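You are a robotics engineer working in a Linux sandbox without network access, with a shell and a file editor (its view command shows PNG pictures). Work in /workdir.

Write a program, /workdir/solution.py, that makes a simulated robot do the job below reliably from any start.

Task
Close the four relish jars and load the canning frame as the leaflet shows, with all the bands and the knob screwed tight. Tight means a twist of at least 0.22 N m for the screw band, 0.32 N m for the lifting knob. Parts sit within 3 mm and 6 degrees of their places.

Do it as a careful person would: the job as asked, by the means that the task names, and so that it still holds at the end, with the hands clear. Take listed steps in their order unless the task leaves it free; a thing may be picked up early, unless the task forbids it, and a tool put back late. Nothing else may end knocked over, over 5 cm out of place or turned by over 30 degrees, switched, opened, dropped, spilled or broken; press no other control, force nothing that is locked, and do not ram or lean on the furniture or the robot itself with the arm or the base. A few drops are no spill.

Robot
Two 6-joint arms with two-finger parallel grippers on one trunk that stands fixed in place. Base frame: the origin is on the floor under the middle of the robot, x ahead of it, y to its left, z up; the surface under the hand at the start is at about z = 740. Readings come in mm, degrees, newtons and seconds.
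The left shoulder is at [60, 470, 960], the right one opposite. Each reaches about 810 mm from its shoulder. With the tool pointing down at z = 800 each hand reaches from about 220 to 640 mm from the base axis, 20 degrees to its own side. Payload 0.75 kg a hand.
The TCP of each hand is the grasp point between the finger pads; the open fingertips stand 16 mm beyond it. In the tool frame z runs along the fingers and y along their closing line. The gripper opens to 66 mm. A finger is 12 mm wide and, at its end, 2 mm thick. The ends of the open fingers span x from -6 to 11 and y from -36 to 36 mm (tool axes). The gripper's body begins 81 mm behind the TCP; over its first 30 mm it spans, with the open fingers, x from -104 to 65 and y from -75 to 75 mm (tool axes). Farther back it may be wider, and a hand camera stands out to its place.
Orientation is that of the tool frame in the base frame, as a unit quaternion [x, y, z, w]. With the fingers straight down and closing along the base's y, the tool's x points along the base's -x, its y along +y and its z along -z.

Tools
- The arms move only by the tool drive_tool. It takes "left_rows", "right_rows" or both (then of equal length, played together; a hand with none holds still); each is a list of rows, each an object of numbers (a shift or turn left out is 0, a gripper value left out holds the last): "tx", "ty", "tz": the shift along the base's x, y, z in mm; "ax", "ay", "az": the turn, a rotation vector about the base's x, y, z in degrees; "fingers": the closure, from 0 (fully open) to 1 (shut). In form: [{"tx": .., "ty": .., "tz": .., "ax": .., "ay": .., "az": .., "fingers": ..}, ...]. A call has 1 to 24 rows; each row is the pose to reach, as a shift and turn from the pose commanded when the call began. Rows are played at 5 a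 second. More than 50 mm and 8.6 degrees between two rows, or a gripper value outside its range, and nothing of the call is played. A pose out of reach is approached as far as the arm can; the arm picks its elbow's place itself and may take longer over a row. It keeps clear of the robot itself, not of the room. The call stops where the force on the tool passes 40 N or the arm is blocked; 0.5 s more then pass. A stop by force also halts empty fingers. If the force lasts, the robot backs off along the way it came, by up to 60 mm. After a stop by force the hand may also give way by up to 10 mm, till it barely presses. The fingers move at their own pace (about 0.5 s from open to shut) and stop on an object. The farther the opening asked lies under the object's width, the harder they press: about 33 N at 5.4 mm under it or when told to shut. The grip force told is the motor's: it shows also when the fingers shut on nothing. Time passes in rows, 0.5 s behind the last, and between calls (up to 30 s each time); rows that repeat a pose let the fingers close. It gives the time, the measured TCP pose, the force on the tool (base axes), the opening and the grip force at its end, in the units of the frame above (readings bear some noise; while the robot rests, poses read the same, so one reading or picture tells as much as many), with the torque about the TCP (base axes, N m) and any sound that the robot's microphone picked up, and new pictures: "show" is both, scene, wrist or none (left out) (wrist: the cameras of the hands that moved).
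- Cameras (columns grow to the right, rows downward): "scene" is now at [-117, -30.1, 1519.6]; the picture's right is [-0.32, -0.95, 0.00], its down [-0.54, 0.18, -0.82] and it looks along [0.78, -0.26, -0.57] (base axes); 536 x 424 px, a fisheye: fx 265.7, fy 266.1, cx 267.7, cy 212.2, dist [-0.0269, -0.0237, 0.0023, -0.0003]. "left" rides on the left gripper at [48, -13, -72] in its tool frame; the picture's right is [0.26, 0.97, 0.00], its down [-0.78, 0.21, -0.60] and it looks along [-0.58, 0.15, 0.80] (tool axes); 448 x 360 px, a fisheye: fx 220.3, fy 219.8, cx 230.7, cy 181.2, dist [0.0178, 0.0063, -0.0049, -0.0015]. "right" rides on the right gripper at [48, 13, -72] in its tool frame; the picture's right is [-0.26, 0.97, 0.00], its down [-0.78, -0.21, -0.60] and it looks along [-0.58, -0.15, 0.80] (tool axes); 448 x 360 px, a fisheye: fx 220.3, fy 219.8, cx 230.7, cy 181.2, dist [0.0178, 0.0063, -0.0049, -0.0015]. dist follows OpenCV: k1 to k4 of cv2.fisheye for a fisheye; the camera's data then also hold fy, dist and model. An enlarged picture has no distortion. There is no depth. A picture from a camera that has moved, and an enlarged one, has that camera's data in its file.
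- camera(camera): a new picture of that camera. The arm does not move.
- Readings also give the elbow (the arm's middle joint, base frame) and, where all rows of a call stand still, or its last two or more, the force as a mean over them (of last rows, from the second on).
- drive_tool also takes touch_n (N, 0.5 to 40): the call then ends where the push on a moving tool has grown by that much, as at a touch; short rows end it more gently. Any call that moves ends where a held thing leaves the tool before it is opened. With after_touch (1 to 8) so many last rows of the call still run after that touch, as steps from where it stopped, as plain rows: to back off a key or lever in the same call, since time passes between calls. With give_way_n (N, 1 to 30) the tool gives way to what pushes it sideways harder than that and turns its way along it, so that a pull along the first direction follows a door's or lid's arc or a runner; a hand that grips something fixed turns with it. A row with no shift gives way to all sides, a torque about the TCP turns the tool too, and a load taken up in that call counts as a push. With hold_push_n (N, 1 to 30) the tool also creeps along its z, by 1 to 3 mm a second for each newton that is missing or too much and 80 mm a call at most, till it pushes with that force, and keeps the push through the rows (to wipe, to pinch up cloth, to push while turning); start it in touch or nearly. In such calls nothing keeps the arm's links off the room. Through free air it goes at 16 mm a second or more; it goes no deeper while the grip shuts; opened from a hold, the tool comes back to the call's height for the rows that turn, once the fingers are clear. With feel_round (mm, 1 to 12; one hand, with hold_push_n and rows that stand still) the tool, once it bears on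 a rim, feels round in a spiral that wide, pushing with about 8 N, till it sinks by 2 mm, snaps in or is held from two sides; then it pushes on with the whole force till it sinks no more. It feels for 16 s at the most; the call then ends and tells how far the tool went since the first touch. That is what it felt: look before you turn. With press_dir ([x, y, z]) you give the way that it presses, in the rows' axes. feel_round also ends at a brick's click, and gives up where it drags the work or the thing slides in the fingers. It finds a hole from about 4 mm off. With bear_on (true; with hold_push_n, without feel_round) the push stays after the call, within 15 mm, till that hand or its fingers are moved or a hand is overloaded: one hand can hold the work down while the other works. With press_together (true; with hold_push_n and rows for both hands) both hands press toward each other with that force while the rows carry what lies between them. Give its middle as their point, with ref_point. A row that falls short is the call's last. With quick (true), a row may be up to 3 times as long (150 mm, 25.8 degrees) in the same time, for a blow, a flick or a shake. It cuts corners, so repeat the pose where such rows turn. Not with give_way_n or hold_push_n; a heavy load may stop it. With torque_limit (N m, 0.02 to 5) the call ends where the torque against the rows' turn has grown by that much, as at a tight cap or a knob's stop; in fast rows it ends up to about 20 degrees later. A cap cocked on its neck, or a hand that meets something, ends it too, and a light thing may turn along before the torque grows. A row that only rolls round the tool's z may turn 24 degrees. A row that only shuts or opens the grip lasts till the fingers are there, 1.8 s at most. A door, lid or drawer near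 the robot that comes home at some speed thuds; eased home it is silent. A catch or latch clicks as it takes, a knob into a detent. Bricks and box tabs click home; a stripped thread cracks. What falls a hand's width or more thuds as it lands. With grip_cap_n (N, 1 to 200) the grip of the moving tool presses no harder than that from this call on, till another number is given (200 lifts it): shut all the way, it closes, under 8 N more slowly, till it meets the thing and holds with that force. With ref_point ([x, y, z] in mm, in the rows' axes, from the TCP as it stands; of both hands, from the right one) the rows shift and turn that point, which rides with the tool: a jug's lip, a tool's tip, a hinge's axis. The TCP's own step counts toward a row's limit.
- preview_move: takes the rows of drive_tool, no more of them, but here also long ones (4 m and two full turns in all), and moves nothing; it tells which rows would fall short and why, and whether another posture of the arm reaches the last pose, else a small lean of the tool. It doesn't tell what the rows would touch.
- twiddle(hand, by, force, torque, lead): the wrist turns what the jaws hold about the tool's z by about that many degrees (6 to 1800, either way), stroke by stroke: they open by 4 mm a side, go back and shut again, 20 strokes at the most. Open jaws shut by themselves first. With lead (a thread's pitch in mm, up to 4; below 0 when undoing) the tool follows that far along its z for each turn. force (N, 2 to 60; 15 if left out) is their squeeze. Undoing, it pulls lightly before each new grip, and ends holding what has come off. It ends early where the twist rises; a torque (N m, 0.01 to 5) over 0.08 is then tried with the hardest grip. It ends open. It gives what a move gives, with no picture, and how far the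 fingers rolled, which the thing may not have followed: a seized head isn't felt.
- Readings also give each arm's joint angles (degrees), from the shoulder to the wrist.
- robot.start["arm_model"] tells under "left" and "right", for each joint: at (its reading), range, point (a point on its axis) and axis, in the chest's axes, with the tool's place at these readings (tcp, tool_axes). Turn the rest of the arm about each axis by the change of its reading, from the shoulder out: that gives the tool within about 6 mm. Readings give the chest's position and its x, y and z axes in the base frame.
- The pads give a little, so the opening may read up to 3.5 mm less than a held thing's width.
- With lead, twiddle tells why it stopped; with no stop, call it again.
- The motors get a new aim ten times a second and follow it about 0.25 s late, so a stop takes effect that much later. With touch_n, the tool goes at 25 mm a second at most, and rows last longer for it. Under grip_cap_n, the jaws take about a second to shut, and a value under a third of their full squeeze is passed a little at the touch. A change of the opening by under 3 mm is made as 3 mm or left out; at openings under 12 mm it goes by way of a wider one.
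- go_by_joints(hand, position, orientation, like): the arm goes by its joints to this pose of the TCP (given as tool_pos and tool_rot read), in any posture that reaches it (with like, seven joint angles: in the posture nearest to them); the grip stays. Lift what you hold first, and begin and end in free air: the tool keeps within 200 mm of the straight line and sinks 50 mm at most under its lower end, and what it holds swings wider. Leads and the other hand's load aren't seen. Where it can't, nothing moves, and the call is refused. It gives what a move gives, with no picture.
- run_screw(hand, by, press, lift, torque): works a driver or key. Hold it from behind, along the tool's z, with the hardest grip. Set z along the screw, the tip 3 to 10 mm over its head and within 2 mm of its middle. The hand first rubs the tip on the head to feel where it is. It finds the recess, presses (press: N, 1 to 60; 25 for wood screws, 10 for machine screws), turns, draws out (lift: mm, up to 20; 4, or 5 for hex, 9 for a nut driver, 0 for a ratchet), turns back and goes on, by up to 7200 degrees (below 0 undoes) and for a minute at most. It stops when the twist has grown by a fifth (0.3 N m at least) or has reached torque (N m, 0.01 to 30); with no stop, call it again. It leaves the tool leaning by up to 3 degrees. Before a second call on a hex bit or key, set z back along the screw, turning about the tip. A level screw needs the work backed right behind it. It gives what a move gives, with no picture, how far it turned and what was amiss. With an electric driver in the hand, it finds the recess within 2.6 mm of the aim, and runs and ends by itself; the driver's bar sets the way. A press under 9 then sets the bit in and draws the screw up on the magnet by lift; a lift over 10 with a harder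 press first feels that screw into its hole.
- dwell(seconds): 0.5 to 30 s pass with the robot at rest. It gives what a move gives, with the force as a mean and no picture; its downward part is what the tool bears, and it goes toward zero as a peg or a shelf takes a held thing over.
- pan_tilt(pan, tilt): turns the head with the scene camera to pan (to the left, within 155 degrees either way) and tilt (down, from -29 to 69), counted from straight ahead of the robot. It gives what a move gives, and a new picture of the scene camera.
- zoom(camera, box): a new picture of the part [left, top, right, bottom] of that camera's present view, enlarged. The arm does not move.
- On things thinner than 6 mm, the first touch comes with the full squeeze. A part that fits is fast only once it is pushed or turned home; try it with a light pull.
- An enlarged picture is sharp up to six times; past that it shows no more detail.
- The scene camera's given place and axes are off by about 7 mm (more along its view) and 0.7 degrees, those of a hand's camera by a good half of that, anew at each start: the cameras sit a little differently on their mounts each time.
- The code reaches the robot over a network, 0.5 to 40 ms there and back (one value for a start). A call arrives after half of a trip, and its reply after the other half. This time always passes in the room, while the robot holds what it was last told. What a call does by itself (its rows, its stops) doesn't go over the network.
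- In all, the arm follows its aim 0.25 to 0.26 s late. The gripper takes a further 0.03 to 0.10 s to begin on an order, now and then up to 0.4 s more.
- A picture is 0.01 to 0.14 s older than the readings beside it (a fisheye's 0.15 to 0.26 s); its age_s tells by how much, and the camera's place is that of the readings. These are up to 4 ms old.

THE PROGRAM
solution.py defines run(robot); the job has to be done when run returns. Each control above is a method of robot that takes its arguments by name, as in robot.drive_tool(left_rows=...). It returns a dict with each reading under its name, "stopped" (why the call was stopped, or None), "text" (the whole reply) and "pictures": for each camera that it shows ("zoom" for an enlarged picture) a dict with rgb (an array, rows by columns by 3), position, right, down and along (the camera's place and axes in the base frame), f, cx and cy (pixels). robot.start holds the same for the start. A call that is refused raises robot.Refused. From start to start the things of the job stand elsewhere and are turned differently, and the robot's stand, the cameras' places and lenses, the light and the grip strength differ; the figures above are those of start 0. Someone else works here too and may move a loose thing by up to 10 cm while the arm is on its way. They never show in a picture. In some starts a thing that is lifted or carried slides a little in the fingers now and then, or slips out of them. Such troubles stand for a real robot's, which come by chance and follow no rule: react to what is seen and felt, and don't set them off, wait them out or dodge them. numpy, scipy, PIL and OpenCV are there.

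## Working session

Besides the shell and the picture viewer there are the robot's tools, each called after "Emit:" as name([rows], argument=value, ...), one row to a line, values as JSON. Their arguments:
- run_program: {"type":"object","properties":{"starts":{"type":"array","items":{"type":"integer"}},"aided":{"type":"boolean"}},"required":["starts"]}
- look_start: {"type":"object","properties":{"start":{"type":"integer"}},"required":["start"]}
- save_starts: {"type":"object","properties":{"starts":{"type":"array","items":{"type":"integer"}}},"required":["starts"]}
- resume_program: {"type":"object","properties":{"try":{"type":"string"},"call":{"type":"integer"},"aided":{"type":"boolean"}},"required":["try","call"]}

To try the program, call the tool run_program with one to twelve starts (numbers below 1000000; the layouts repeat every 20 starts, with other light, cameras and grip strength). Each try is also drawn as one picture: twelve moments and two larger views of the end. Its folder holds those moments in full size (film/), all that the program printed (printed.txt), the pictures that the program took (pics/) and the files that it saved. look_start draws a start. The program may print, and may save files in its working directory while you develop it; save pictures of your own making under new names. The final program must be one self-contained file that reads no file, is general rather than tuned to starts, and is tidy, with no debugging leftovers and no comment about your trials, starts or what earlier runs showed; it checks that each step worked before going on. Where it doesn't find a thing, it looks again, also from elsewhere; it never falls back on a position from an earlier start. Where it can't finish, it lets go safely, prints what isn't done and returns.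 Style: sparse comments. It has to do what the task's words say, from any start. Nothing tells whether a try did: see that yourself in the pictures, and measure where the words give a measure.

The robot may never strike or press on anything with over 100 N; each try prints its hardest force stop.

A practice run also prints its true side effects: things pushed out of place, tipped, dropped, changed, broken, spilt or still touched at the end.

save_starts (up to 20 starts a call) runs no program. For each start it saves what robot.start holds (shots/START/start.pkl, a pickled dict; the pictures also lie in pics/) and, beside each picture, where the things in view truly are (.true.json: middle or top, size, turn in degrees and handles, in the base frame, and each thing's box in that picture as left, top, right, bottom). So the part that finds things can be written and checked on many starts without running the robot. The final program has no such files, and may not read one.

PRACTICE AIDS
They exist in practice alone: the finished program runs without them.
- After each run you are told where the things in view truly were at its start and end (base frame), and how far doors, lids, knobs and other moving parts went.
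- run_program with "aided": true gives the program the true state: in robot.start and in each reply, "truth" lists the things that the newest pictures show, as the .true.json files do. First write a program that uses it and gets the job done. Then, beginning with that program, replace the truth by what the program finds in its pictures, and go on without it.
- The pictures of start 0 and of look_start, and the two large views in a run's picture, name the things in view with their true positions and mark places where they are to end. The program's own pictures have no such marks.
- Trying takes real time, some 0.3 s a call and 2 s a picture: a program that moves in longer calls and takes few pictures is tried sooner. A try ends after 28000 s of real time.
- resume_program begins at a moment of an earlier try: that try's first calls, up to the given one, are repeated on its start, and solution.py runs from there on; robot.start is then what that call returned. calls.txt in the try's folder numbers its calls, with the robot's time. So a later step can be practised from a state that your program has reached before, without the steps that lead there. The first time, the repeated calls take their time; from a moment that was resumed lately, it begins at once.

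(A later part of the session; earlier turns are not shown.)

Emit:
run_program(starts=[42,43,44,49,53,55,56,57,58,61,63,64], aided=true)

```text
start 42: the program ran to its end; ended at 2242 s after 1787 calls; force stops 0; side effects: none; picture: runs/074_start42/film.png
truly, at the start (base frame, mm): canning frame base middle [556.0, -20.0, 799.0], turned -95.0 degrees; jar spacer plate middle [578.0, 177.0, 765.0], turned -83.0 degrees; corn relish jar middle [726.0, 339.0, 778.0], turned 140.0 degrees; sealing ring middle [430.0, 224.0, 742.0], turned -100.0 degrees; jar lid middle [405.0, -494.0, 746.0], turned -99.0 degrees; corn relish jar middle [495.0, 443.0, 778.0], turned 149.0 degrees; sealing ring middle [425.0, 87.0, 750.0], turned -90.0 degrees; jar lid middle [526.0, -505.0, 746.0], turned 17.0 degrees; corn relish jar middle [603.0, 322.0, 778.0], turned -8.0 degrees; sealing ring middle [425.0, 9.0, 750.0], turned -90.0 degrees; jar lid middle [439.0, -377.0, 746.0], turned 67.0 degrees; corn relish jar middle [417.0, 334.0, 778.0], turned -170.0 degrees; sealing ring middle [423.0, -66.0, 750.0], turned -84.0 degrees; jar lid middle [490.0, -254.0, 746.0], turned 4.0 degrees; hold-down cross middle [630.0, -230.0, 749.0], turned -90.0 degrees; screw band middle [403.0, -171.0, 749.0], turned -19.0 degrees
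truly, at the end (base frame, mm): canning frame base middle [517.0, 366.0, 799.0], turned -93.0 degrees; jar spacer plate middle [517.0, 365.0, 771.0], turned -93.0 degrees; sealing ring middle [478.0, 409.0, 820.0], turned 44.0 degrees; jar lid middle [473.0, 326.0, 822.0], turned -180.0 degrees; corn relish jar middle [555.0, 323.0, 784.0], turned 63.0 degrees; sealing ring middle [555.0, 323.0, 820.0], turned 37.0 degrees; jar lid middle [561.0, 404.0, 822.0], turned -98.0 degrees; corn relish jar middle [473.0, 326.0, 784.0], turned 178.0 degrees; sealing ring middle [473.0, 326.0, 820.0], turned 41.0 degrees; jar lid middle [555.0, 323.0, 822.0], turned -18.0 degrees; corn relish jar middle [478.0, 409.0, 784.0], turned -32.0 degrees; sealing ring middle [561.0, 405.0, 820.0], turned 152.0 degrees; jar lid middle [477.0, 409.0, 822.0], turned -170.0 degrees; hold-down cross middle [517.0, 366.0, 839.0], turned -93.0 degrees; screw band middle [478.0, 409.0, 821.0], turned 10.0 degrees; screw band middle [555.0, 323.0, 821.0], turned 29.0 degrees
last knob1 real 3353

start 43: the program ran to its end; ended at 3160 s after 2191 calls; force stops 0; side effects: none; picture: runs/074_start43/film.png
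truly, at the start (base frame, mm): canning frame base middle [614.0, 28.0, 799.0], turned -91.0 degrees; jar spacer plate middle [606.0, 242.0, 765.0], turned -96.0 degrees; corn relish jar middle [742.0, 272.0, 778.0], turned 84.0 degrees; sealing ring middle [422.0, 270.0, 742.0], turned -91.0 degrees; jar lid middle [412.0, -107.0, 746.0], turned -50.0 degrees; corn relish jar middle [523.0, 503.0, 778.0], turned 55.0 degrees; sealing ring middle [430.0, 163.0, 750.0], turned -91.0 degrees; jar lid middle [410.0, -211.0, 746.0], turned -44.0 degrees; corn relish jar middle [631.0, 430.0, 778.0], turned 70.0 degrees; sealing ring middle [463.0, 65.0, 742.0], turned -94.0 degrees; jar lid middle [425.0, -310.0, 746.0], turned 160.0 degrees; corn relish jar middle [428.0, 436.0, 778.0], turned -165.0 degrees; sealing ring middle [425.0, -22.0, 750.0], turned -86.0 degrees; jar lid middle [629.0, -325.0, 746.0], turned 93.0 degrees; hold-down cross middle [621.0, -144.0, 749.0], turned -89.0 degrees; screw band middle [497.0, -114.0, 749.0], turned 76.0 degrees
truly, at the end (base frame, mm): canning frame base middle [525.0, 424.0, 799.0], turned -89.0 degrees; jar spacer plate middle [525.0, 423.0, 771.0], turned -89.0 degrees; corn relish jar middle [566.0, 465.0, 784.0], turned -15.0 degrees; jar lid middle [565.0, 383.0, 822.0], turned 116.0 degrees; corn relish jar middle [484.0, 382.0, 784.0], turned -128.0 degrees; jar lid middle [484.0, 383.0, 822.0], turned 154.0 degrees; corn relish jar middle [565.0, 383.0, 784.0], turned -169.0 degrees; jar lid middle [566.0, 465.0, 822.0], turned 53.0 degrees; corn relish jar middle [484.0, 464.0, 784.0], turned 70.0 degrees; jar lid middle [484.0, 464.0, 822.0], turned -69.0 degrees; hold-down cross middle [525.0, 424.0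, 839.0], turned 13.0 degrees; screw band middle [565.0, 383.0, 821.0], turned 131.0 degrees; screw band middle [484.0, 382.0, 821.0], turned 175.0 degrees; screw band middle [484.0, 464.0, 821.0], turned 38.0 degrees; screw band middle [566.0, 465.0, 821.0], turned -115.0 degrees; lifting knob middle [730.0, -357.0, 752.0], turned 29.0 degrees
180 trouble stopped in row 9 (left hand): the held thing left the tool; the commanded pose is now the measured one
1728 trouble the cross is not on the base
1766 trouble the cross is not where it was
1806 trouble the cross is not where it was
1844 trouble the cross is not where it was
1884 trouble the cross is not where it was
1924 trouble the cross is not where it was
1962 trouble the cross is not where it was
2002 trouble the cross is not where it was
2042 trouble the cross is not where it was
2080 trouble the cross is not where it was
2116 trouble the cross is out of reach
2153 trouble the cross is not where it was
2191 trouble the cross is not where it was
ambda half: self.look(arm, part, half, 3 + half / 4))
                                                        ~~~~~~~~~^^^^^^^^^^^^^^^^^^^^^^^^^^^^^^^
  File "solution.py", line 1186, in look
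    raise Trouble(f"the {root.kind} is not where it was")
<run_path>.Trouble: the cross is not where it was

last band4 real 4364

start 44: the program ran to its end; ended at 2442 s after 2032 calls; force stops 0; side effects: none; picture: runs/074_start44/film.png
truly, at the start (base frame, mm): canning frame base middle [605.0, 70.0, 799.0], turned -90.0 degrees; jar spacer plate middle [578.0, 262.0, 765.0], turned -95.0 degrees; corn relish jar middle [752.0, 353.0, 778.0], turned 116.0 degrees; sealing ring middle [426.0, 260.0, 750.0], turned -101.0 degrees; jar lid middle [705.0, -297.0, 746.0], turned 180.0 degrees; corn relish jar middle [673.0, 523.0, 778.0], turned -173.0 degrees; sealing ring middle [404.0, 183.0, 748.0], turned -87.0 degrees; jar lid middle [496.0, -141.0, 746.0], turned 95.0 degrees; corn relish jar middle [439.0, 446.0, 778.0], turned 119.0 degrees; sealing ring middle [422.0, 94.0, 750.0], turned -88.0 degrees; jar lid middle [418.0, -388.0, 746.0], turned 93.0 degrees; corn relish jar middle [554.0, 450.0, 778.0], turned -135.0 degrees; sealing ring middle [425.0, 31.0, 750.0], turned -90.0 degrees; jar lid middle [415.0, -218.0, 746.0], turned -95.0 degrees; hold-down cross middle [620.0, -116.0, 749.0], turned -89.0 degrees; screw band middle [616.0, -323.0, 749.0], turned -36.0 degrees
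truly, at the end (base frame, mm): canning frame base middle [522.0, 406.0, 799.0], turned -95.0 degrees; jar spacer plate middle [522.0, 406.0, 771.0], turned -95.0 degrees; sealing ring middle [559.0, 361.0, 820.0], turned 13.0 degrees; corn relish jar middle [559.0, 361.0, 784.0], turned -25.0 degrees; sealing ring middle [486.0, 450.0, 820.0], turned 103.0 degrees; jar lid middle [560.0, 360.0, 822.0], turned -73.0 degrees; corn relish jar middle [486.0, 450.0, 784.0], turned -113.0 degrees; sealing ring middle [477.0, 368.0, 820.0], turned 86.0 degrees; jar lid middle [568.0, 442.0, 822.0], turned -43.0 degrees; corn relish jar middle [477.0, 369.0, 784.0], turned -47.0 degrees; sealing ring middle [567.0, 442.0, 820.0], turned 60.0 degrees; jar lid middle [486.0, 451.0, 822.0], turned 96.0 degrees; hold-down cross middle [523.0, 406.0, 839.0], turned -6.0 degrees; screw band middle [568.0, 442.0, 821.0], turned 92.0 degrees; screw band middle [559.0, 361.0, 821.0], turned -43.0 degrees; screw band middle [486.0, 450.0, 821.0], turned -166.0 degrees
67 trouble the plate is not where it was
last knob1 real 3800

start 49: the program ran to its end; ended at 2457 s after 2003 calls; force stops 1, the hardest at 41 N; side effects: none; picture: runs/074_start49/film.png
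truly, at the start (base frame, mm): canning frame base middle [584.0, -16.0, 799.0], turned -95.0 degrees; jar spacer plate middle [606.0, 176.0, 765.0], turned -89.0 degrees; corn relish jar middle [701.0, 411.0, 778.0], turned -49.0 degrees; sealing ring middle [442.0, 209.0, 746.0], turned -91.0 degrees; jar lid middle [430.0, -381.0, 746.0], turned -112.0 degrees; corn relish jar middle [460.0, 327.0, 778.0], turned -12.0 degrees; sealing ring middle [447.0, 82.0, 748.0], turned -92.0 degrees; jar lid middle [413.0, -300.0, 746.0], turned 52.0 degrees; corn relish jar middle [471.0, 440.0, 778.0], turned -162.0 degrees; sealing ring middle [424.0, 15.0, 750.0], turned -85.0 degrees; jar lid middle [718.0, -506.0, 746.0], turned 117.0 degrees; corn relish jar middle [585.0, 425.0, 778.0], turned -91.0 degrees; sealing ring middle [425.0, -52.0, 750.0], turned -93.0 degrees; jar lid middle [598.0, -494.0, 746.0], turned 34.0 degrees; hold-down cross middle [631.0, -220.0, 749.0], turned -91.0 degrees; screw band middle [414.0, -168.0, 749.0], turned 52.0 degrees
truly, at the end (base frame, mm): canning frame base middle [516.0, 358.0, 799.0], turned -91.0 degrees; jar spacer plate middle [516.0, 359.0, 771.0], turned -91.0 degrees; sealing ring middle [474.0, 318.0, 820.0], turned 101.0 degrees; jar lid middle [558.0, 399.0, 822.0], turned 35.0 degrees; corn relish jar middle [474.0, 318.0, 784.0], turned 163.0 degrees; sealing ring middle [557.0, 399.0, 820.0], turned 72.0 degrees; jar lid middle [473.0, 318.0, 822.0], turned -176.0 degrees; corn relish jar middle [476.0, 400.0, 784.0], turned -36.0 degrees; sealing ring middle [557.0, 317.0, 820.0], turned 32.0 degrees; corn relish jar middle [557.0, 317.0, 784.0], turned -125.0 degrees; sealing ring middle [475.0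, 400.0, 820.0], turned 120.0 degrees; jar lid middle [557.0, 317.0, 822.0], turned -119.0 degrees; hold-down cross middle [517.0, 358.0, 839.0], turned -91.0 degrees; screw band middle [474.0, 318.0, 821.0], turned 119.0 degrees; screw band middle [557.0, 398.0, 821.0], turned -127.0 degrees; screw band middle [476.0, 400.0, 821.0], turned 117.0 degrees
79 trouble a pose is out of reach
310 trouble the base is not where it was
1727 trouble stopped in row 1 (left hand): the held thing left the tool; the commanded pose is now the measured one
last knob1 real 3862

start 53: the program ran to its end; ended at 2102 s after 1645 calls; force stops 0; side effects: none; picture: runs/074_start53/film.png
truly, at the start (base frame, mm): canning frame base middle [563.0, -12.0, 799.0], turned -92.0 degrees; jar spacer plate middle [557.0, 235.0, 765.0], turned -79.0 degrees; corn relish jar middle [588.0, 433.0, 778.0], turned -67.0 degrees; sealing ring middle [416.0, 204.0, 742.0], turned -91.0 degrees; jar lid middle [326.0, -100.0, 746.0], turned -68.0 degrees; corn relish jar middle [679.0, 490.0, 778.0], turned -105.0 degrees; sealing ring middle [375.0, 137.0, 750.0], turned -90.0 degrees; jar lid middle [382.0, -179.0, 746.0], turned -73.0 degrees; corn relish jar middle [367.0, 491.0, 778.0], turned 114.0 degrees; sealing ring middle [375.0, 55.0, 750.0], turned -93.0 degrees; jar lid middle [424.0, -95.0, 746.0], turned -23.0 degrees; corn relish jar middle [363.0, 295.0, 778.0], turned 179.0 degrees; sealing ring middle [352.0, -27.0, 748.0], turned -97.0 degrees; jar lid middle [421.0, -451.0, 746.0], turned -51.0 degrees; hold-down cross middle [580.0, -180.0, 749.0], turned -90.0 degrees; screw band middle [590.0, -350.0, 749.0], turned -80.0 degrees
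truly, at the end (base frame, mm): canning frame base middle [509.0, 347.0, 799.0], turned -99.0 degrees; jar spacer plate middle [509.0, 347.0, 771.0], turned -99.0 degrees; corn relish jar middle [462.0, 313.0, 784.0], turned 84.0 degrees; sealing ring middle [543.0, 300.0, 820.0], turned 56.0 degrees; sealing ring middle [461.0, 314.0, 820.0], turned 48.0 degrees; jar lid middle [474.0, 395.0, 822.0], turned 105.0 degrees; corn relish jar middle [475.0, 395.0, 784.0], turned -121.0 degrees; sealing ring middle [475.0, 395.0, 820.0], turned 60.0 degrees; jar lid middle [542.0, 300.0, 822.0], turned 151.0 degrees; corn relish jar middle [543.0, 300.0, 784.0], turned -31.0 degrees; jar lid middle [557.0, 381.0, 822.0], turned -167.0 degrees; hold-down cross middle [509.0, 347.0, 839.0], turned -9.0 degrees; screw band middle [475.0, 395.0, 821.0], turned 25.0 degrees; screw band middle [543.0, 300.0, 821.0], turned -93.0 degrees; screw band middle [462.0, 313.0, 821.0], turned 161.0 degrees; screw band middle [557.0, 381.0, 821.0], turned 22.0 degrees
last knob1 real 3203

start 55: the program ran to its end; ended at 2151 s after 1705 calls; force stops 0; side effects: none; picture: runs/074_start55/film.png
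truly, at the start (base frame, mm): canning frame base middle [558.0, 29.0, 799.0], turned -3.0 degrees; jar spacer plate middle [612.0, 235.0, 765.0], turned -90.0 degrees; corn relish jar middle [700.0, 446.0, 778.0], turned 152.0 degrees; sealing ring middle [477.0, 267.0, 742.0], turned -108.0 degrees; jar lid middle [412.0, -85.0, 746.0], turned -159.0 degrees; corn relish jar middle [590.0, 387.0, 778.0], turned 171.0 degrees; sealing ring middle [407.0, 137.0, 749.0], turned -86.0 degrees; jar lid middle [431.0, -168.0, 746.0], turned -2.0 degrees; corn relish jar middle [442.0, 459.0, 778.0], turned -57.0 degrees; sealing ring middle [425.0, 59.0, 750.0], turned -90.0 degrees; jar lid middle [398.0, -258.0, 746.0], turned 1.0 degrees; corn relish jar middle [470.0, 351.0, 778.0], turned 117.0 degrees; sealing ring middle [421.0, -10.0, 750.0], turned -92.0 degrees; jar lid middle [473.0, -462.0, 746.0], turned 159.0 degrees; hold-down cross middle [617.0, -159.0, 749.0], turned -86.0 degrees; screw band middle [505.0, -115.0, 749.0], turned 90.0 degrees
truly, at the end (base frame, mm): canning frame base middle [532.0, 442.0, 799.0], turned -6.0 degrees; jar spacer plate middle [532.0, 441.0, 771.0], turned -97.0 degrees; sealing ring middle [496.0, 486.0, 820.0], turned 38.0 degrees; jar lid middle [496.0, 487.0, 822.0], turned 18.0 degrees; corn relish jar middle [487.0, 405.0, 784.0], turned -26.0 degrees; sealing ring middle [487.0, 405.0, 820.0], turned 138.0 degrees; jar lid middle [488.0, 405.0, 822.0], turned -150.0 degrees; corn relish jar middle [569.0, 395.0, 784.0], turned -119.0 degrees; sealing ring middle [569.0, 395.0, 820.0], turned 59.0 degrees; jar lid middle [569.0, 395.0, 822.0], turned -91.0 degrees; corn relish jar middle [496.0, 487.0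, 784.0], turned -117.0 degrees; sealing ring middle [578.0, 477.0, 820.0], turned 54.0 degrees; jar lid middle [578.0, 477.0, 822.0], turned 81.0 degrees; hold-down cross middle [532.0, 442.0, 839.0], turned -7.0 degrees; screw band middle [496.0, 487.0, 821.0], turned 171.0 degrees; screw band middle [487.0, 405.0, 821.0], turned -172.0 degrees
last knob1 real 3313

start 56: the program ran to its end; ended at 2230 s after 1796 calls; force stops 0; side effects: none; picture: runs/074_start56/film.png
truly, at the start (base frame, mm): canning frame base middle [516.0, -1.0, 799.0], turned 89.0 degrees; jar spacer plate middle [562.0, 185.0, 765.0], turned -90.0 degrees; corn relish jar middle [591.0, 322.0, 778.0], turned -99.0 degrees; sealing ring middle [385.0, 212.0, 746.0], turned -98.0 degrees; jar lid middle [445.0, -133.0, 746.0], turned 161.0 degrees; corn relish jar middle [660.0, 447.0, 778.0], turned -143.0 degrees; sealing ring middle [375.0, 87.0, 750.0], turned -90.0 degrees; jar lid middle [474.0, -507.0, 746.0], turned -73.0 degrees; corn relish jar middle [503.0, 421.0, 778.0], turned 153.0 degrees; sealing ring middle [354.0, 17.0, 748.0], turned -93.0 degrees; jar lid middle [358.0, -341.0, 746.0], turned -102.0 degrees; corn relish jar middle [414.0, 326.0, 778.0], turned -133.0 degrees; sealing ring middle [373.0, -66.0, 750.0], turned -95.0 degrees; jar lid middle [345.0, -261.0, 746.0], turned -175.0 degrees; hold-down cross middle [580.0, -230.0, 749.0], turned -90.0 degrees; screw band middle [353.0, -155.0, 749.0], turned 112.0 degrees
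truly, at the end (base frame, mm): canning frame base middle [508.0, 347.0, 799.0], turned 83.0 degrees; jar spacer plate middle [507.0, 346.0, 771.0], turned -97.0 degrees; corn relish jar middle [544.0, 301.0, 784.0], turned -93.0 degrees; sealing ring middle [472.0, 392.0, 820.0], turned 69.0 degrees; jar lid middle [472.0, 392.0, 822.0], turned -42.0 degrees; corn relish jar middle [554.0, 382.0, 784.0], turned 133.0 degrees; sealing ring middle [462.0, 310.0, 820.0], turned 43.0 degrees; jar lid middle [554.0, 382.0, 822.0], turned 156.0 degrees; corn relish jar middle [462.0, 310.0, 784.0], turned -45.0 degrees; jar lid middle [544.0, 301.0, 822.0], turned 140.0 degrees; corn relish jar middle [472.0, 392.0, 784.0], turned -3.0 degrees; hold-down cross middle [508.0, 347.0, 839.0], turned -98.0 degrees; screw band middle [472.0, 392.0, 821.0], turned 174.0 degrees; screw band middle [554.0, 382.0, 821.0], turned -96.0 degrees; screw band middle [462.0, 310.0, 821.0], turned 180.0 degrees; screw band middle [544.0, 301.0, 821.0], turned -120.0 degrees
last knob1 real 3389

start 57: the program ran to its end; ended at 2322 s after 1882 calls; force stops 1, the hardest at 42 N; side effects: none; picture: runs/074_start57/film.png
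truly, at the start (base frame, mm): canning frame base middle [611.0, -22.0, 799.0], turned -88.0 degrees; jar spacer plate middle [581.0, 173.0, 765.0], turned -6.0 degrees; corn relish jar middle [490.0, 315.0, 778.0], turned -94.0 degrees; sealing ring middle [407.0, 167.0, 749.0], turned -91.0 degrees; jar lid middle [497.0, -221.0, 746.0], turned -85.0 degrees; corn relish jar middle [735.0, 312.0, 778.0], turned 172.0 degrees; sealing ring middle [445.0, 86.0, 748.0], turned -84.0 degrees; jar lid middle [405.0, -146.0, 746.0], turned -128.0 degrees; corn relish jar middle [575.0, 330.0, 778.0], turned -178.0 degrees; sealing ring middle [442.0, 19.0, 749.0], turned -91.0 degrees; jar lid middle [402.0, -317.0, 746.0], turned -62.0 degrees; corn relish jar middle [388.0, 306.0, 778.0], turned 71.0 degrees; sealing ring middle [445.0, -65.0, 748.0], turned -84.0 degrees; jar lid middle [404.0, -490.0, 746.0], turned 94.0 degrees; hold-down cross middle [630.0, -230.0, 749.0], turned -90.0 degrees; screw band middle [713.0, -397.0, 749.0], turned 31.0 degrees
truly, at the end (base frame, mm): canning frame base middle [513.0, 326.0, 799.0], turned -85.0 degrees; jar spacer plate middle [512.0, 325.0, 771.0], turned -85.0 degrees; corn relish jar middle [468.0, 362.0, 784.0], turned 39.0 degrees; sealing ring middle [557.0, 289.0, 820.0], turned 60.0 degrees; jar lid middle [468.0, 362.0, 822.0], turned 73.0 degrees; sealing ring middle [468.0, 362.0, 820.0], turned -18.0 degrees; jar lid middle [557.0, 289.0, 822.0], turned -6.0 degrees; corn relish jar middle [475.0, 281.0, 784.0], turned -16.0 degrees; sealing ring middle [550.0, 370.0, 820.0], turned 123.0 degrees; jar lid middle [550.0, 370.0, 822.0], turned 70.0 degrees; corn relish jar middle [557.0, 289.0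, 784.0], turned -168.0 degrees; sealing ring middle [475.0, 281.0, 820.0], turned 43.0 degrees; jar lid middle [475.0, 282.0, 822.0], turned -131.0 degrees; hold-down cross middle [513.0, 325.0, 839.0], turned -85.0 degrees; screw band middle [468.0, 362.0, 821.0], turned 139.0 degrees; screw band middle [475.0, 281.0, 821.0], turned -24.0 degrees
181 trouble the jar is not where it was
last knob1 real 3584

start 58: the program ran to its end; ended at 2235 s after 1801 calls; force stops 0; side effects: none; picture: runs/074_start58/film.png
truly, at the start (base frame, mm): canning frame base middle [567.0, -32.0, 799.0], turned -87.0 degrees; jar spacer plate middle [580.0, 192.0, 765.0], turned 115.0 degrees; corn relish jar middle [743.0, 244.0, 778.0], turned -1.0 degrees; sealing ring middle [425.0, 165.0, 750.0], turned -90.0 degrees; jar lid middle [406.0, -282.0, 746.0], turned -119.0 degrees; corn relish jar middle [559.0, 394.0, 778.0], turned -73.0 degrees; sealing ring middle [404.0, 92.0, 748.0], turned -95.0 degrees; jar lid middle [400.0, -189.0, 746.0], turned -60.0 degrees; corn relish jar middle [703.0, 435.0, 778.0], turned -170.0 degrees; sealing ring middle [425.0, 9.0, 750.0], turned -90.0 degrees; jar lid middle [529.0, -365.0, 746.0], turned -109.0 degrees; corn relish jar middle [452.0, 395.0, 778.0], turned -117.0 degrees; sealing ring middle [409.0, -95.0, 746.0], turned -80.0 degrees; jar lid middle [549.0, -516.0, 746.0], turned 84.0 degrees; hold-down cross middle [629.0, -225.0, 749.0], turned -92.0 degrees; screw band middle [501.0, -165.0, 749.0], turned 87.0 degrees
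truly, at the end (base frame, mm): canning frame base middle [515.0, 320.0, 799.0], turned -80.0 degrees; jar spacer plate middle [515.0, 320.0, 771.0], turned 99.0 degrees; sealing ring middle [468.0, 354.0, 820.0], turned 49.0 degrees; jar lid middle [482.0, 273.0, 822.0], turned 11.0 degrees; corn relish jar middle [483.0, 273.0, 784.0], turned 106.0 degrees; sealing ring middle [482.0, 273.0, 820.0], turned -6.0 degrees; jar lid middle [467.0, 353.0, 822.0], turned 61.0 degrees; corn relish jar middle [562.0, 286.0, 784.0], turned 127.0 degrees; sealing ring middle [563.0, 286.0, 820.0], turned 41.0 degrees; jar lid middle [562.0, 286.0, 822.0], turned 80.0 degrees; corn relish jar middle [468.0, 353.0, 784.0], turned 35.0 degrees; sealing ring middle [550.0, 368.0, 820.0], turned 103.0 degrees; hold-down cross middle [515.0, 320.0, 839.0], turned -80.0 degrees; screw band middle [468.0, 353.0, 821.0], turned 155.0 degrees; screw band middle [483.0, 273.0, 821.0], turned 139.0 degrees; screw band middle [562.0, 286.0, 821.0], turned 164.0 degrees
last knob1 real 3383

start 61: the program ran to its end; ended at 2280 s after 2119 calls; force stops 0; side effects: none; picture: runs/074_start61/film.png
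truly, at the start (base frame, mm): canning frame base middle [569.0, -65.0, 799.0], turned 173.0 degrees; jar spacer plate middle [606.0, 143.0, 765.0], turned -91.0 degrees; corn relish jar middle [685.0, 301.0, 778.0], turned 83.0 degrees; sealing ring middle [453.0, 145.0, 746.0], turned -110.0 degrees; jar lid middle [406.0, -210.0, 746.0], turned 161.0 degrees; corn relish jar middle [556.0, 288.0, 778.0], turned 78.0 degrees; sealing ring middle [404.0, 22.0, 748.0], turned -88.0 degrees; jar lid middle [602.0, -497.0, 746.0], turned 77.0 degrees; corn relish jar middle [557.0, 378.0, 778.0], turned 162.0 degrees; sealing ring middle [419.0, -42.0, 750.0], turned -90.0 degrees; jar lid middle [404.0, -369.0, 746.0], turned -84.0 degrees; corn relish jar middle [461.0, 252.0, 778.0], turned 85.0 degrees; sealing ring middle [426.0, -136.0, 747.0], turned -87.0 degrees; jar lid middle [474.0, -460.0, 746.0], turned -26.0 degrees; hold-down cross middle [628.0, -252.0, 749.0], turned -96.0 degrees; screw band middle [508.0, -225.0, 749.0], turned 78.0 degrees
truly, at the end (base frame, mm): canning frame base middle [582.0, 161.0, 799.0], turned 170.0 degrees; jar spacer plate middle [582.0, 161.0, 771.0], turned 169.0 degrees; corn relish jar middle [577.0, 315.0, 778.0], turned 174.0 degrees; sealing ring middle [453.0, 145.0, 746.0], turned -110.0 degrees; jar lid middle [406.0, -210.0, 746.0], turned 161.0 degrees; corn relish jar middle [535.0, 128.0, 784.0], turned 79.0 degrees; sealing ring middle [404.0, 22.0, 748.0], turned -88.0 degrees; jar lid middle [602.0, -497.0, 746.0], turned 77.0 degrees; corn relish jar middle [613.0, 115.0, 784.0], turned 178.0 degrees; sealing ring middle [419.0, -42.0, 750.0], turned -90.0 degrees; jar lid middle [404.0, -369.0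, 746.0], turned -84.0 degrees; corn relish jar middle [551.0, 209.0, 784.0], turned 89.0 degrees; sealing ring middle [426.0, -136.0, 747.0], turned -87.0 degrees; jar lid middle [474.0, -460.0, 746.0], turned -26.0 degrees; hold-down cross middle [628.0, -252.0, 749.0], turned -96.0 degrees; screw band middle [508.0, -225.0, 749.0], turned 78.0 degrees
115 trouble a pose is out of reach
446 trouble the jar could not be taken level
587 trouble the jar could not be taken level
726 trouble the jar could not be taken level
869 trouble the jar could not be taken level
1002 trouble the jar could not be taken level
1151 trouble the jar could not be taken level
1288 trouble the jar could not be taken level
1423 trouble the jar could not be taken level
1560 trouble the jar could not be taken level
1697 trouble the jar could not be taken level
1833 trouble the jar could not be taken level
1975 trouble the jar could not be taken level
2119 trouble the jar could not be taken level
 if norm((seat() - arm.shoulder)[:2]) < 570 else 35)
    ~~~~~~~~~~^^^^^^^^^^^^^^^^^^^^^^^^^^^^^^^^^^^^^^^^^^^^^^^^^^^^^^^^^^^^^^^^^^^^^^^^^^
  File "solution.py", line 1548, in fetch
    raise Trouble(f"the {part.kind} could not be taken level")
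<run_path>.Trouble: the jar could not be taken level

last jar3 real 2404

start 63: the program ran to its end; ended at 2592 s after 2200 calls; force stops 0; side effects: none; picture: runs/074_start63/film.png
truly, at the start (base frame, mm): canning frame base middle [614.0, 28.0, 799.0], turned -91.0 degrees; jar spacer plate middle [606.0, 242.0, 765.0], turned -96.0 degrees; corn relish jar middle [742.0, 272.0, 778.0], turned 84.0 degrees; sealing ring middle [422.0, 270.0, 742.0], turned -91.0 degrees; jar lid middle [412.0, -107.0, 746.0], turned -50.0 degrees; corn relish jar middle [523.0, 503.0, 778.0], turned 55.0 degrees; sealing ring middle [430.0, 163.0, 750.0], turned -91.0 degrees; jar lid middle [410.0, -211.0, 746.0], turned -44.0 degrees; corn relish jar middle [631.0, 430.0, 778.0], turned 70.0 degrees; sealing ring middle [463.0, 65.0, 742.0], turned -94.0 degrees; jar lid middle [425.0, -310.0, 746.0], turned 160.0 degrees; corn relish jar middle [428.0, 436.0, 778.0], turned -165.0 degrees; sealing ring middle [425.0, -22.0, 750.0], turned -86.0 degrees; jar lid middle [629.0, -325.0, 746.0], turned 93.0 degrees; hold-down cross middle [621.0, -144.0, 749.0], turned -89.0 degrees; screw band middle [497.0, -114.0, 749.0], turned 76.0 degrees
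truly, at the end (base frame, mm): canning frame base middle [522.0, 429.0, 799.0], turned -87.0 degrees; jar spacer plate middle [522.0, 429.0, 771.0], turned -87.0 degrees; sealing ring middle [565.0, 390.0, 820.0], turned 52.0 degrees; jar lid middle [565.0, 389.0, 822.0], turned 127.0 degrees; corn relish jar middle [484.0, 386.0, 784.0], turned -136.0 degrees; sealing ring middle [480.0, 468.0, 820.0], turned 137.0 degrees; jar lid middle [480.0, 468.0, 822.0], turned 129.0 degrees; corn relish jar middle [565.0, 390.0, 784.0], turned -121.0 degrees; sealing ring middle [484.0, 386.0, 820.0], turned 36.0 degrees; jar lid middle [483.0, 386.0, 822.0], turned 32.0 degrees; corn relish jar middle [479.0, 468.0, 784.0], turned -21.0 degrees; sealing ring middle [561.0, 472.0, 820.0], turned 13.0 degrees; jar lid middle [561.0, 472.0, 822.0], turned -73.0 degrees; hold-down cross middle [523.0, 429.0, 839.0], turned 3.0 degrees; screw band middle [565.0, 390.0, 821.0], turned 142.0 degrees; screw band middle [479.0, 468.0, 821.0], turned 178.0 degrees
136 trouble stopped in row 7 (left hand): the held thing left the tool; the commanded pose is now the measured one
1265 trouble the band does not go in
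1615 trouble the band is not where it was
last knob1 real 4257

start 64: the program ran to its end; ended at 2303 s after 1861 calls; force stops 0; side effects: none; picture: runs/074_start64/film.png
truly, at the start (base frame, mm): canning frame base middle [605.0, 70.0, 799.0], turned -90.0 degrees; jar spacer plate middle [578.0, 262.0, 765.0], turned -95.0 degrees; corn relish jar middle [752.0, 353.0, 778.0], turned 116.0 degrees; sealing ring middle [426.0, 260.0, 750.0], turned -101.0 degrees; jar lid middle [705.0, -297.0, 746.0], turned 180.0 degrees; corn relish jar middle [673.0, 523.0, 778.0], turned -173.0 degrees; sealing ring middle [404.0, 183.0, 748.0], turned -87.0 degrees; jar lid middle [496.0, -141.0, 746.0], turned 95.0 degrees; corn relish jar middle [439.0, 446.0, 778.0], turned 119.0 degrees; sealing ring middle [422.0, 94.0, 750.0], turned -88.0 degrees; jar lid middle [418.0, -388.0, 746.0], turned 93.0 degrees; corn relish jar middle [554.0, 450.0, 778.0], turned -135.0 degrees; sealing ring middle [425.0, 31.0, 750.0], turned -90.0 degrees; jar lid middle [415.0, -218.0, 746.0], turned -95.0 degrees; hold-down cross middle [620.0, -116.0, 749.0], turned -89.0 degrees; screw band middle [616.0, -323.0, 749.0], turned -36.0 degrees
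truly, at the end (base frame, mm): canning frame base middle [519.0, 397.0, 799.0], turned -91.0 degrees; jar spacer plate middle [518.0, 398.0, 771.0], turned -91.0 degrees; sealing ring middle [559.0, 356.0, 820.0], turned -13.0 degrees; corn relish jar middle [559.0, 356.0, 784.0], turned -61.0 degrees; sealing ring middle [478.0, 440.0, 820.0], turned 94.0 degrees; jar lid middle [559.0, 356.0, 822.0], turned -99.0 degrees; corn relish jar middle [478.0, 440.0, 784.0], turned -128.0 degrees; sealing ring middle [478.0, 357.0, 820.0], turned 27.0 degrees; jar lid middle [560.0, 438.0, 822.0], turned 70.0 degrees; corn relish jar middle [478.0, 356.0, 784.0], turned 4.0 degrees; sealing ring middle [560.0, 438.0, 820.0], turned -22.0 degrees; jar lid middle [478.0, 440.0, 822.0], turned -15.0 degrees; hold-down cross middle [520.0, 397.0, 839.0], turned -1.0 degrees; screw band middle [560.0, 438.0, 821.0], turned 9.0 degrees; screw band middle [559.0, 356.0, 821.0], turned -40.0 degrees; screw band middle [478.0, 440.0, 821.0], turned 174.0 degrees
695 trouble stopped in row 14 (left hand): the held thing left the tool; the commanded pose is now the measured one
last knob1 real 3567
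```

```bash
cd /workdir; cat lg.sh; ./lg.sh 074_start43 1660 1810 'JUDGE|STOP|TEXT' | cut -c1-220
```

```text
#!/bin/bash
# lg.sh RUN [from] [to] [exclude]
for d in $( [ -d /workdir/runs/$1 ] && echo /workdir/runs/$1 || echo /workdir/runs/$1* ); do echo "== $d"; awk -F'[][]' -v a=${2:-48} -v b=${3:-99999} '($2>=a && $2<=b) || $0 !~ /^\[/' $d/log.txt | grep -Ev "${4:-^zzz}" | sed -E 's/Grasp\(facing=(np.int64\()?(-?[0-9]+)\)?, lean=([0-9.]+), roll=([0-9.-]+), side=([0-9.-]+)\)/G(\2,\3,\4,\5)/; s/  +/ /g; s/\[ /[/g; s/measure/m/; s/ tilt 0\/0//g' | cut -c1-190; done
== /workdir/runs/074_start43
[1660] peck cross [2.1 2.8] [2.4 3.3 25.4] [-2.8 1.1 16.3]
[1667] peck cross [2.8 -2.1] [3.1 -2.9 25.3] [-1.5 -0.9 9.4]
[1677] peck cross [-3.5 -0. ] [-5.7 -0.2 21.2] [-3.4 0.1 15.4]
[1686] peck cross [-2.1 -2.8] [-2.3 -2.3 21.9] [-4.9 1.6 14.9]
[1695] peck cross [-3.5 0.7] [-0.8 0.4 21. ] [3.4 -0.3 6.3]
[1703] peck cross [-3.5 0.7] [-2.6 0.3 21.2] [-0.9 -1.2 7.2]
[1712] peck cross [4.2 -0. ] [1.4 0.2 18.7] [-0.8 0.7 0. ]
[1713] home cross [1. 0.3 15.6] [-4.6 0.9 9.3]
[1715] home cross [2.9 0.6 10.7] [1.4 0. 9. ]
[1719] home cross [-0. 0.7 -3.6] [-2.5 2.1 4.6]
[1723] m cross 0.26 [-0.3 2.7 3.4 0.9] err [0.9 7.1 3.8] tilt 10/0 yaw -10.1
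[1723] m cross 0.29 [1.8 1.5 2.7 1.5] err [1.1 7.5 3. ] tilt 13/0 yaw -9.5
[1725] m base 0.51 [0.1 -0.4 2.1 -1. ] err [-0.7 3.8 2.1] yaw -0.5
[1726] m cross 0.22 [1. -0.3 2.6 -1.9] err [0.5 3.6 3.1] tilt 2/0 yaw -14.4
[1726] m cross 0.21 [0.3 0.2 0.2 0.9] err [0.8 6. 0.6] tilt 7/0 yaw -11.6
[1728] m base 0.51 [0.4 0.3 1.7 -0. ] err [-0.5 4.1 1.7] yaw -0.5
[1728] TROUBLE the cross is not on the base ['check_cross', 'confirm', 'misfit']
[1735] stock [1, 4, 4, 1, 4, 1, 4, 0]
[1749] m cross 0.25 [9.5 -0.6 0.1 0.2] 
[1749] m cross 0.09 [-1.9 2.3 -0. 0.7] 
[1749] m cross 0.34 [-1.5 -0.9 0. -8.4] 
[1749] m cross 0.34 [-3.3 1.5 0. -10.4] 
[1749] m cross 0.12 [-2.4 5.8 0. 1.2] 
[1749] m cross 0.38 [-8.2 1.9 -0.1 -3.2] 
[1749] m cross 0.40 [10.9 6.5 0. 4.4] 
[1749] m cross 0.00 [0. 0. 0. 0.] 
[1749] m cross 0.00 [0. 0. 0. 0.] 
[1749] m cross 0.00 [0. 0. 0. 0.] 
[1749] m cross 0.00 [-10.5 8.6 0.1 0. ] 
[1749] m cross 0.00 [0. 0. 0. 0.] 
[1749] m cross 0.00 [-15.8 -7.2 -0.4 -8.8] 
[1749] m cross 0.00 [0. 0. 0. 0.] 
[1749] m cross 0.34 [0.6 -14.4 -0.2 2.9] 
[1749] m cross 0.31 [1.6 1.4 -0. -2.4] 
[1749] m cross 0.30 [-5.5 13.2 0.1 0.4] 
[1749] m cross 0.23 [-3.2 2.7 0.1 -0.3] 
[1749] m cross 0.00 [1.3 -2.8 -0. -5.3] 
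[1749] m cross 0.28 [-2.5 7.4 0.1 1.3] 
[1749] m cross 0.24 [-3.6 0.5 -0. 9.8] 
[1749] m cross 0.44 [3.8 8. -0.3 2.8] 
[1749] m cross 0.32 [0.6 -11.6 0.3 3.5] 
[1749] m cross 0.40 [-11. 5.5 -0.3 -5.6] 
[1749] m cross 0.37 [-18.1 -0.3 -0.3 -3.9] 
[1749] m cross 0.35 [14.9 1.9 0.2 4.6] 
[1749] m cross 0.41 [-4.1 5.6 -0.2 -5.2] 
[1749] m cross 0.40 [-14. -3.7 -0.1 -3.3] 
[1749] m cross 0.51 [-5.6 -16.2 0.9 -0.9] 
[1749] m cross 0.51 [-2. -11.7 0.5 -5.5] 
[1749] m cross 0.40 [-7.3 10.5 -0.6 -9.7] 
[1749] m cross 0.54 [-21.3 -1.2 -0.3 -4.7] 
[1749] m cross 0.43 [-1.7 4.4 -0.3 -8.9] 
[1749] m cross 0.58 [-1.6 8.4 -0.5 -16.3] 
[1764] fetch cross [650.4 -479.6 740. ] right False G(15,10,0,0)
[1766] m cross 0.10 [0.4 -0.5 0.4 -0. ] 
[1766] TROUBLE the cross is not where it was ['place_cross', 'fetch', 'take', 'close_on', '<lambda>', 'look']
[1773] stock [1, 4, 4, 1, 4, 1, 4, 0]
[1787] m cross 0.24 [-6.2 -4. -0.1 -0.2] 
[1787] m cross 0.39 [-14.8 10.5 -0. 0.1] 
[1787] m cross 0.33 [-9.7 1.8 -0.1 -2.8] 
[1787] m cross 0.34 [4.6 1.3 0. -4.1] 
[1787] m cross 0.33 [7.2 -7.5 -0. -2.1] 
[1787] m cross 0.30 [-0.9 -6.1 -0.1 -2.4] 
[1787] m cross 0.14 [-1.6 10.6 0.1 0.6] 
[1787] m cross 0.00 [0. 0. 0. 0.] 
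[1787] m cross 0.00 [3.5 2.6 0. 0.1] 
[1787] m cross 0.00 [0. 0. 0. -0.] 
[1787] m cross 0.00 [-6.3 -2.7 -0.1 0.2] 
[1787] m cross 0.78 [-6.7 9.8 0.1 -0. ] 
[1802] fetch cross [560.3 541.8 740. ] left True G(-75,0,0,0)
[1806] m cross 0.14 [-0.6 -1.4 0.2 -1.2] 
[1806] TROUBLE the cross is not where it was ['place_cross', 'fetch', 'take', 'close_on', '<lambda>', 'look']
 File "solution.py", line 2276, in run
 go(job)
 ~~^^^^^
 File "solution.py", line 2267, in go
 def go(job): job.work(); job.survey()
 ~~~~~~~~^^
 File "solution.py", line 2160, in work
 self.advance(kind)
 ~~~~~~~~~~~~^^^^^^
 File "solution.py", line 2146, in advance
 getattr(self, f"place_{kind}")()
 ~~~~~~~~~~~~~~~~~~~~~~~~~~~~~~^^
 File "solution.py", line 2058, in place_cross
 self.fetch(self.candidates("cross"), seat(), yaw(), 10)
 ~~~~~~~~~~^^^^^^^^^^^^^^^^^^^^^^^^^^^^^^^^^^^^^^^^^^^^^
 File "solution.py", line 1544, in fetch
 if self.take(arm, part, grasp) and direct:
 ~~~~~~~~~^^^^^^^^^^^^^^^^^^
 File "solution.py", line 1494, in take
 grip = self.close_on(arm, part, grasp, lambda half: self.look(arm, part, half, 3 + half / 4))
 File "solution.py", line 1473, in close_on
 sight(16)
 ~~~~~^^^^
 File "solution.py", line 1494, in <lambda>
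 grip = self.close_on(arm, part, grasp, lambda half: self.look(arm, part, half, 3 + half / 4))
 ~~~~~~~~~^^^^^^^^^^^^^^^^^^^^^^^^^^^^^^^
 File "solution.py", line 1186, in look
 raise Trouble(f"the {root.kind} is not where it was")
<run_path>.Trouble: the cross is not where it was
```

```bash
cd /workdir && ./lg.sh 074_start61 60 450 'JUDGE|STOP|TEXT|peck|home|measure|stock' | cut -c1-200 | head -70
```

```text
== /workdir/runs/074_start61
[60] table right [-0.4 0.2 2.4] [-10.4 -1.3 15.9]
[60] rails [435.5 -5.3 740. ] 
[60] jar [472.5 252.3 740. ] err [11.5 0.3 -0.5]
[60] jar [697.9 301.2 740. ] err [12.9 0.2 -0.5]
[60] jar [568.4 379.6 740. ] err [11.4 1.6 -0.5]
[60] jar [567.3 288.3 740. ] err [11.3 0.3 -0.5]
[60] band [519.1 -228.5 740. ] err [11.1 -3.5 0.5]
[60] band [495.6 -316.7 740. ] 
[60] band [598.7 -395.7 740. ] 
[60] band [488.6 -560.1 740. ] 
[60] knob [754.8 -394.8 740. ] 
[60] ring [429.8 -44.3 747.1] err [10.8 -2.3 -0.9] tilt 1/0
[60] ring [436.7 -139.3 744.3] err [10.7 -3.7 -0.7] tilt 12/12
[60] ring [415.4 20.3 745.8] err [10.8 -1.7 -0.3] tilt 16/16
[60] ring [463.1 144.1 744. ] err [10.5 -0.7 -0.1] tilt 11/11
[60] lid [416.2 -213.8 740. ] err [10.2 -3.8 0. ]
[60] lid [413.7 -374.3 740. ] err [9.7 -5.3 0. ]
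[60] lid [484.4 -466.5 740. ] err [10.4 -6.5 0. ]
[60] lid [613.6 -504. 740. ] err [11.6 -7. 0. ]
[60] base [580.5 -66.9 740. ] err [11.5 -1.9 0. ] yaw -0.3
[60] plate [616.7 141.9 740. ] err [10.7 -1.1 0. ] yaw 0.0
[60] cross [639.6 -255.9 740. ] err [11.6 -3.9 0. ] yaw -0.5
[60] leaflet [-338.9 99.1]
[60] CHECKPOINT begun clock 131.1 real 352
[60] drag [580.5 -66.9 740. ] [-20. 20. 0.] right G(45,25,0,0) [array([-20., 20., 0.])]
[68] at grasp base G(45,25,0,0) [-0.6 -0.9 0.3] [-2. -1.9 0.5]
[70] dragged [5.3 -5.1 0. ] [-4.2 -6.1 -0.2]
[71] dragged [0.7 -2.6 -0.3] [-1.4 -3.8 0.9]
[75] fetch plate [616.7 141.9 740. ] left False G(-30,20,0,0)
[88] at grasp plate G(-30,20,0,0) [-0.3 -1. -0.6] [0.1 0.1 1.7]
[91] grip plate 0.73 [0.4 -0.5 1.4 0.4] err [11.7 1. 1.3] tilt 1/0 yaw 0.5 [15.5 -0.1 45.9]
[91] grip plate 0.72 [0.4 -0.5 1.4 0.3] err [11.7 1.1 1.4] tilt 1/0 yaw 0.5 [15.4 -0.1 45.9]
[96] set down plate [1.8 -0.7 1.2] [-0.1 -0.1 7. ]
[99] fetch plate [591.9 153.8 740. ] left True G(30,50,180,0)
[111] at grasp plate G(30,50,180,0) [-0.7 0.3 -0.5] [-4. 4. 2.1]
[114] grip plate 0.68 [0.8 -0.4 1.4 0.2] err [11.5 1.9 1. ] tilt 0/1 yaw 1.3 [-24.9 0.7 35.4]
[114] grip plate 0.68 [0.8 -0.4 1.4 0.2] err [11.5 1.9 1. ] tilt 0/1 yaw 1.3 [-24.9 0.7 35.4]
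[115] TROUBLE a pose is out of reach ['place_plate', 'bring', 'sight_from', 'travel', 'follow', 'follow', 'drive', 'drive']
[122] set down plate [1.4 -0.4 1.2] [-5.8 6. 5. ]
[132] fetch plate [589.2 135.3 740. ] left True G(30,45,180,0)
[143] at grasp plate G(30,45,180,0) [0.1 0.8 -0.7] [-3.5 3.6 2.1]
[146] grip plate 0.65 [0.6 -0.4 1.3 -0.2] err [11.2 2. 0.6] tilt 0/1 yaw 0.2 [-23.3 0.6 36.9]
[146] grip plate 0.66 [0.9 -0.6 1.4 0. ] err [11.7 1.7 0.6] tilt 1/1 yaw 0.5 [-23.1 0.9 37. ]
[150] grip plate 0.68 [0.1 -0.5 0.8 0.3] err [10.5 -0.2 2.3] tilt 1/1 yaw -0.7 [-22.4 0.6 36.7]
[150] grip plate 0.67 [0.1 -0.5 0.8 0.3] err [10.5 -0.2 2.3] tilt 1/1 yaw -0.7 [-22.4 0.6 36.7]
[181] sits plate [-0.9 -0.2 1.5] [0.4 0.4]
[181] plate yaw 0.02
[181] CHECKPOINT plate1 clock 291.3 real 502
[181] drag [559.8 -45.4 740. ] [30. 200. 0.] left G(-45,45,0,0) [array([30., 200., 0.])]
[191] at grasp base G(-45,45,0,0) [0.1 0.6 -0.6] [0.5 -0.8 1.6]
[194] dragged [-4.1 -7.5 0.6] [4.8 -5.1 -3.3]
[198] dragged [3.6 6.1 0.7] [1.9 1.1 -1.1]
[202] fetch jar [472.5 252.3 740. ] left True G(-30,0,0,0)
[212] at grasp jar G(-30,0,0,0) [-0.2 0.4 -1.6] [-0.4 0.1 0.8]
[215] grip jar 0.90 [1.2 -0.5 2.8 -0. ] err [13.2 0.4 1.4] tilt 1/1 [1.3 -0.1 55.6]
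[215] grip jar 0.90 [1.2 -0.6 2.8 0. ] err [13.2 0.4 1.4] tilt 1/1 [1.3 -0.1 55.6]
[217] grip jar 0.85 [-0.1 -0. 0.2 0. ] err [12.1 -0. 1.5] tilt 1/1 [1.4 -0.2 55.4]
[217] grip jar 0.86 [-0.1 -0. 0.2 0. ] err [12.1 -0. 1.5] tilt 1/1 [1.4 -0.2 55.4]
[220] grip jar 0.85 [0.1 0.1 -0.2 -0. ] err [11.8 1.2 1.3] tilt 1/0 [1.3 -0.1 55.7]
[220] grip jar 0.85 [0.1 0.1 -0.2 -0. ] err [11.8 1.2 1.3] tilt 1/0 [1.4 -0.1 55.7]
[238] sits jar [2.3 0.3 -0.4] [0. -0.2]
[238] CHECKPOINT jar1 clock 354.9 real 564
[238] fetch jar [567.3 288.3 740. ] left True G(-15,10,0,0)
[247] at grasp jar G(-15,10,0,0) [-2.1 0.2 -0.4] [-2.5 0.2 1.3]
[250] grip jar 0.88 [0.4 -0.1 2.6 -0. ] err [12.2 0.7 2. ] tilt 1/1 [8.1 -0.2 56.8]
[250] grip jar 0.88 [0.4 -0.1 2.6 0. ] err [12.2 0.7 2. ] tilt 1/1 [8.1 -0.2 56.8]
[252] grip jar 0.89 [-0.3 0.4 -0.1 0.1] err [13. 1. 1.3] [8.6 0.1 56.9]
[252] grip jar 0.89 [-0.3 0.4 -0.1 0.1] err [13. 1. 1.3] [8.6 0.1 56.9]
[255] grip jar 0.88 [0.1 -0.3 0.1 -0. ] err [12.1 0.7 1.4] tilt 1/0 [8.5 -0.3 56.8]
```

```bash
cd /workdir && ./lg.sh 074_start43 1560 1660 'JUDGE|STOP|TEXT|twist|turn|^ |^<|^Trace' | cut -c1-200 | tail -32; ./lg.sh 074_start61 256 450 'JUDGE|STOP|TEXT|peck|home|measure|stock|grip|^ |^<|^Trace' | cut -c1-160 | head -30
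```

```text
== /workdir/runs/074_start43
[1561] at grasp cross G(0,25,0,0) [-1.1 -0.4 -0.1] [-5.1 -3.5 1.1]
[1564] grip cross 0.78 [0.3 -0.5 1.5 -0.4] err [3.7 -1. 1. ] tilt 1/0 yaw 0.1 [6.8 -0.4 21.5]
[1564] grip cross 0.79 [0.3 -0.5 1.4 -0.4] err [3.8 -1. 0.9] tilt 1/0 yaw 0.2 [6.8 -0.4 21.5]
[1571] set down cross [0.9 1.3 0.6] [-0.6 -0.8 7.4]
[1576] fetch cross [511.2 -20.7 740. ] left False G(-45,25,0,0)
[1581] m cross 0.77 [0.2 -0.4 -1. -0. ] err [3.2 7. -1. ] yaw 0.4
[1583] m cross 0.78 [0.8 -0.3 -0.9 0.3] err [4. 6.7 -0.9] yaw 0.6
[1589] at grasp cross G(-45,25,0,0) [-0.6 0.5 -1.5] [-4. 4.5 0.7]
[1592] grip cross 0.89 [1.4 -0.4 -0.4 -0.3] err [4.9 5.7 -0.4] tilt 1/1 yaw -0.6 [6.4 0.6 22.1]
[1592] grip cross 0.90 [1.4 -0.5 -0.4 -0.3] err [4.9 5.6 -0.4] tilt 1/1 yaw -0.6 [6.4 0.6 22.1]
[1599] set down cross [1.3 -0.7 0.2] [-4.7 2.8 5.7]
[1602] fetch cross [529.7 119. 740. ] left True G(-15,10,0,0)
[1604] m cross 0.89 [0.5 0.5 -1.3 0.5] err [2. 7.5 -1.3] yaw 0.7
[1606] m cross 0.77 [1. -0.8 -0.2 0.1] err [2.9 6.7 -0.2] yaw 0.8
[1611] at grasp cross G(-15,10,0,0) [1.1 -0.6 -0.7] [-3.3 3.4 2.4]
[1614] grip cross 0.60 [2.3 1.3 -1.3 1.8] err [4.8 7.1 -1.5] tilt 3/0 yaw 2.6 [4.9 1.9 24. ]
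[1614] grip cross 0.61 [2.5 1.3 -1.5 1.7] err [5. 7.1 -1.7] tilt 2/0 yaw 2.5 [4.8 1.9 24.2]
[1617] grip cross 0.72 [-0.3 -1.3 -2.3 1. ] err [1.9 5.8 -0.6] tilt 4/2 yaw -0.5 [5.6 0.7 26.3]
[1617] grip cross 0.65 [1.7 -1.1 -5.1 1.7] err [3.9 5.9 -3.3] tilt 2/2 yaw 0.2 [4.1 1.1 29.3]
[1618] m base 0.71 [-0.3 0.1 1.3 -0.1] err [-1.4 5.1 1.3] yaw 0.5 | held 0.56 [0.1 0.1 -0.1] err [1.9 6. -0.7] tilt 4/2 yaw -0.4
[1620] m base 0.80 [0.1 0.1 0.7 -0. ] err [-1.6 5.1 0.7] yaw 0.4 | held 0.53 [0.7 0.2 -0.3] err [2.2 5.3 -0.5] tilt 0/2 yaw -0.4
[1625] peck cross [-0. -0.] [1.8 0.3 25.2] [4.5 0.2 6.5]
[1631] peck cross [-0.7 -0. ] [1.1 -0.1 25.7] [0.4 0. 8.7]
[1637] peck cross [-1.4 -0. ] [-1.1 -0.5 25.7] [-1. 0.3 10.9]
[1643] peck cross [-0. 2.1] [-0.8 2.4 26.1] [-3.6 1.6 10.3]
[1652] peck cross [-0. -2.8] [0.3 -2.3 25.8] [-0.3 0.6 7.6]
[1660] peck cross [2.1 2.8] [2.4 3.3 25.4] [-2.8 1.1 16.3]

== /workdir/runs/074_start61
[274] sits jar [0.8 0.4 -0.3] [0. -0.6]
[274] CHECKPOINT jar2 clock 390.9 real 600
[274] fetch jar [568.4 379.6 740. ] left True G(-45,30,0,0)
[284] at grasp jar G(-45,30,0,0) [-0.9 0.5 -1.5] [-2. 0.3 0.7]
[313] sits jar [-1.3 1.6 -0.1] [0.4 -0.2]
[313] CHECKPOINT jar3 clock 430.4 real 639
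[313] fetch jar [697.8 301.2 740. ] left False G(-15,25,0,0)
[323] at grasp jar G(-15,25,0,0) [-0.1 -0.2 -0.6] [-1.6 0.5 0.9]
[332] set down jar [1.8 -0.2 1.8] [-0.5 1.7 6.9]
[335] fetch jar [609.8 314.6 740. ] left False G(-15,10,0,0)
[345] at grasp jar G(-15,10,0,0) [-1.5 0.5 -2. ] [-0.9 0.5 0.9]
[354] set down jar [2.2 -0.2 1.5] [-2.8 1.9 11.6]
[357] fetch jar [592.7 315. 740. ] left False G(-15,0,0,0)
[366] at grasp jar G(-15,0,0,0) [-2.3 0.3 -1. ] [-3.6 1.1 1.1]
[374] set down jar [0.1 0.3 1.7] [-2.9 1.4 11.2]
[377] fetch jar [590.9 315.4 740. ] left False G(-15,0,0,0)
[386] at grasp jar G(-15,0,0,0) [-0.1 -0.2 0.1] [1.8 -1. 2.2]
[394] set down jar [-0.4 0.6 1.6] [-6. 3.2 5.3]
[398] fetch jar [588.4 316.2 740. ] left False G(-15,0,0,0)
[407] at grasp jar G(-15,0,0,0) [-2. 0.1 -2. ] [-1.5 0.2 1.8]
[416] set down jar [1.1 0.1 1.8] [-3.5 1.2 10.9]
[422] fetch jar [591.8 315.3 740. ] left False G(-15,0,0,0)
[433] at grasp jar G(-15,0,0,0) [1.2 -0.4 -0.3] [-4.8 1.7 1.3]
[442] set down jar [-0.3 0.2 1.7] [-7.9 2.8 8.2]
[446] TROUBLE the jar could not be taken level ['place_jar', 'fetch']
```

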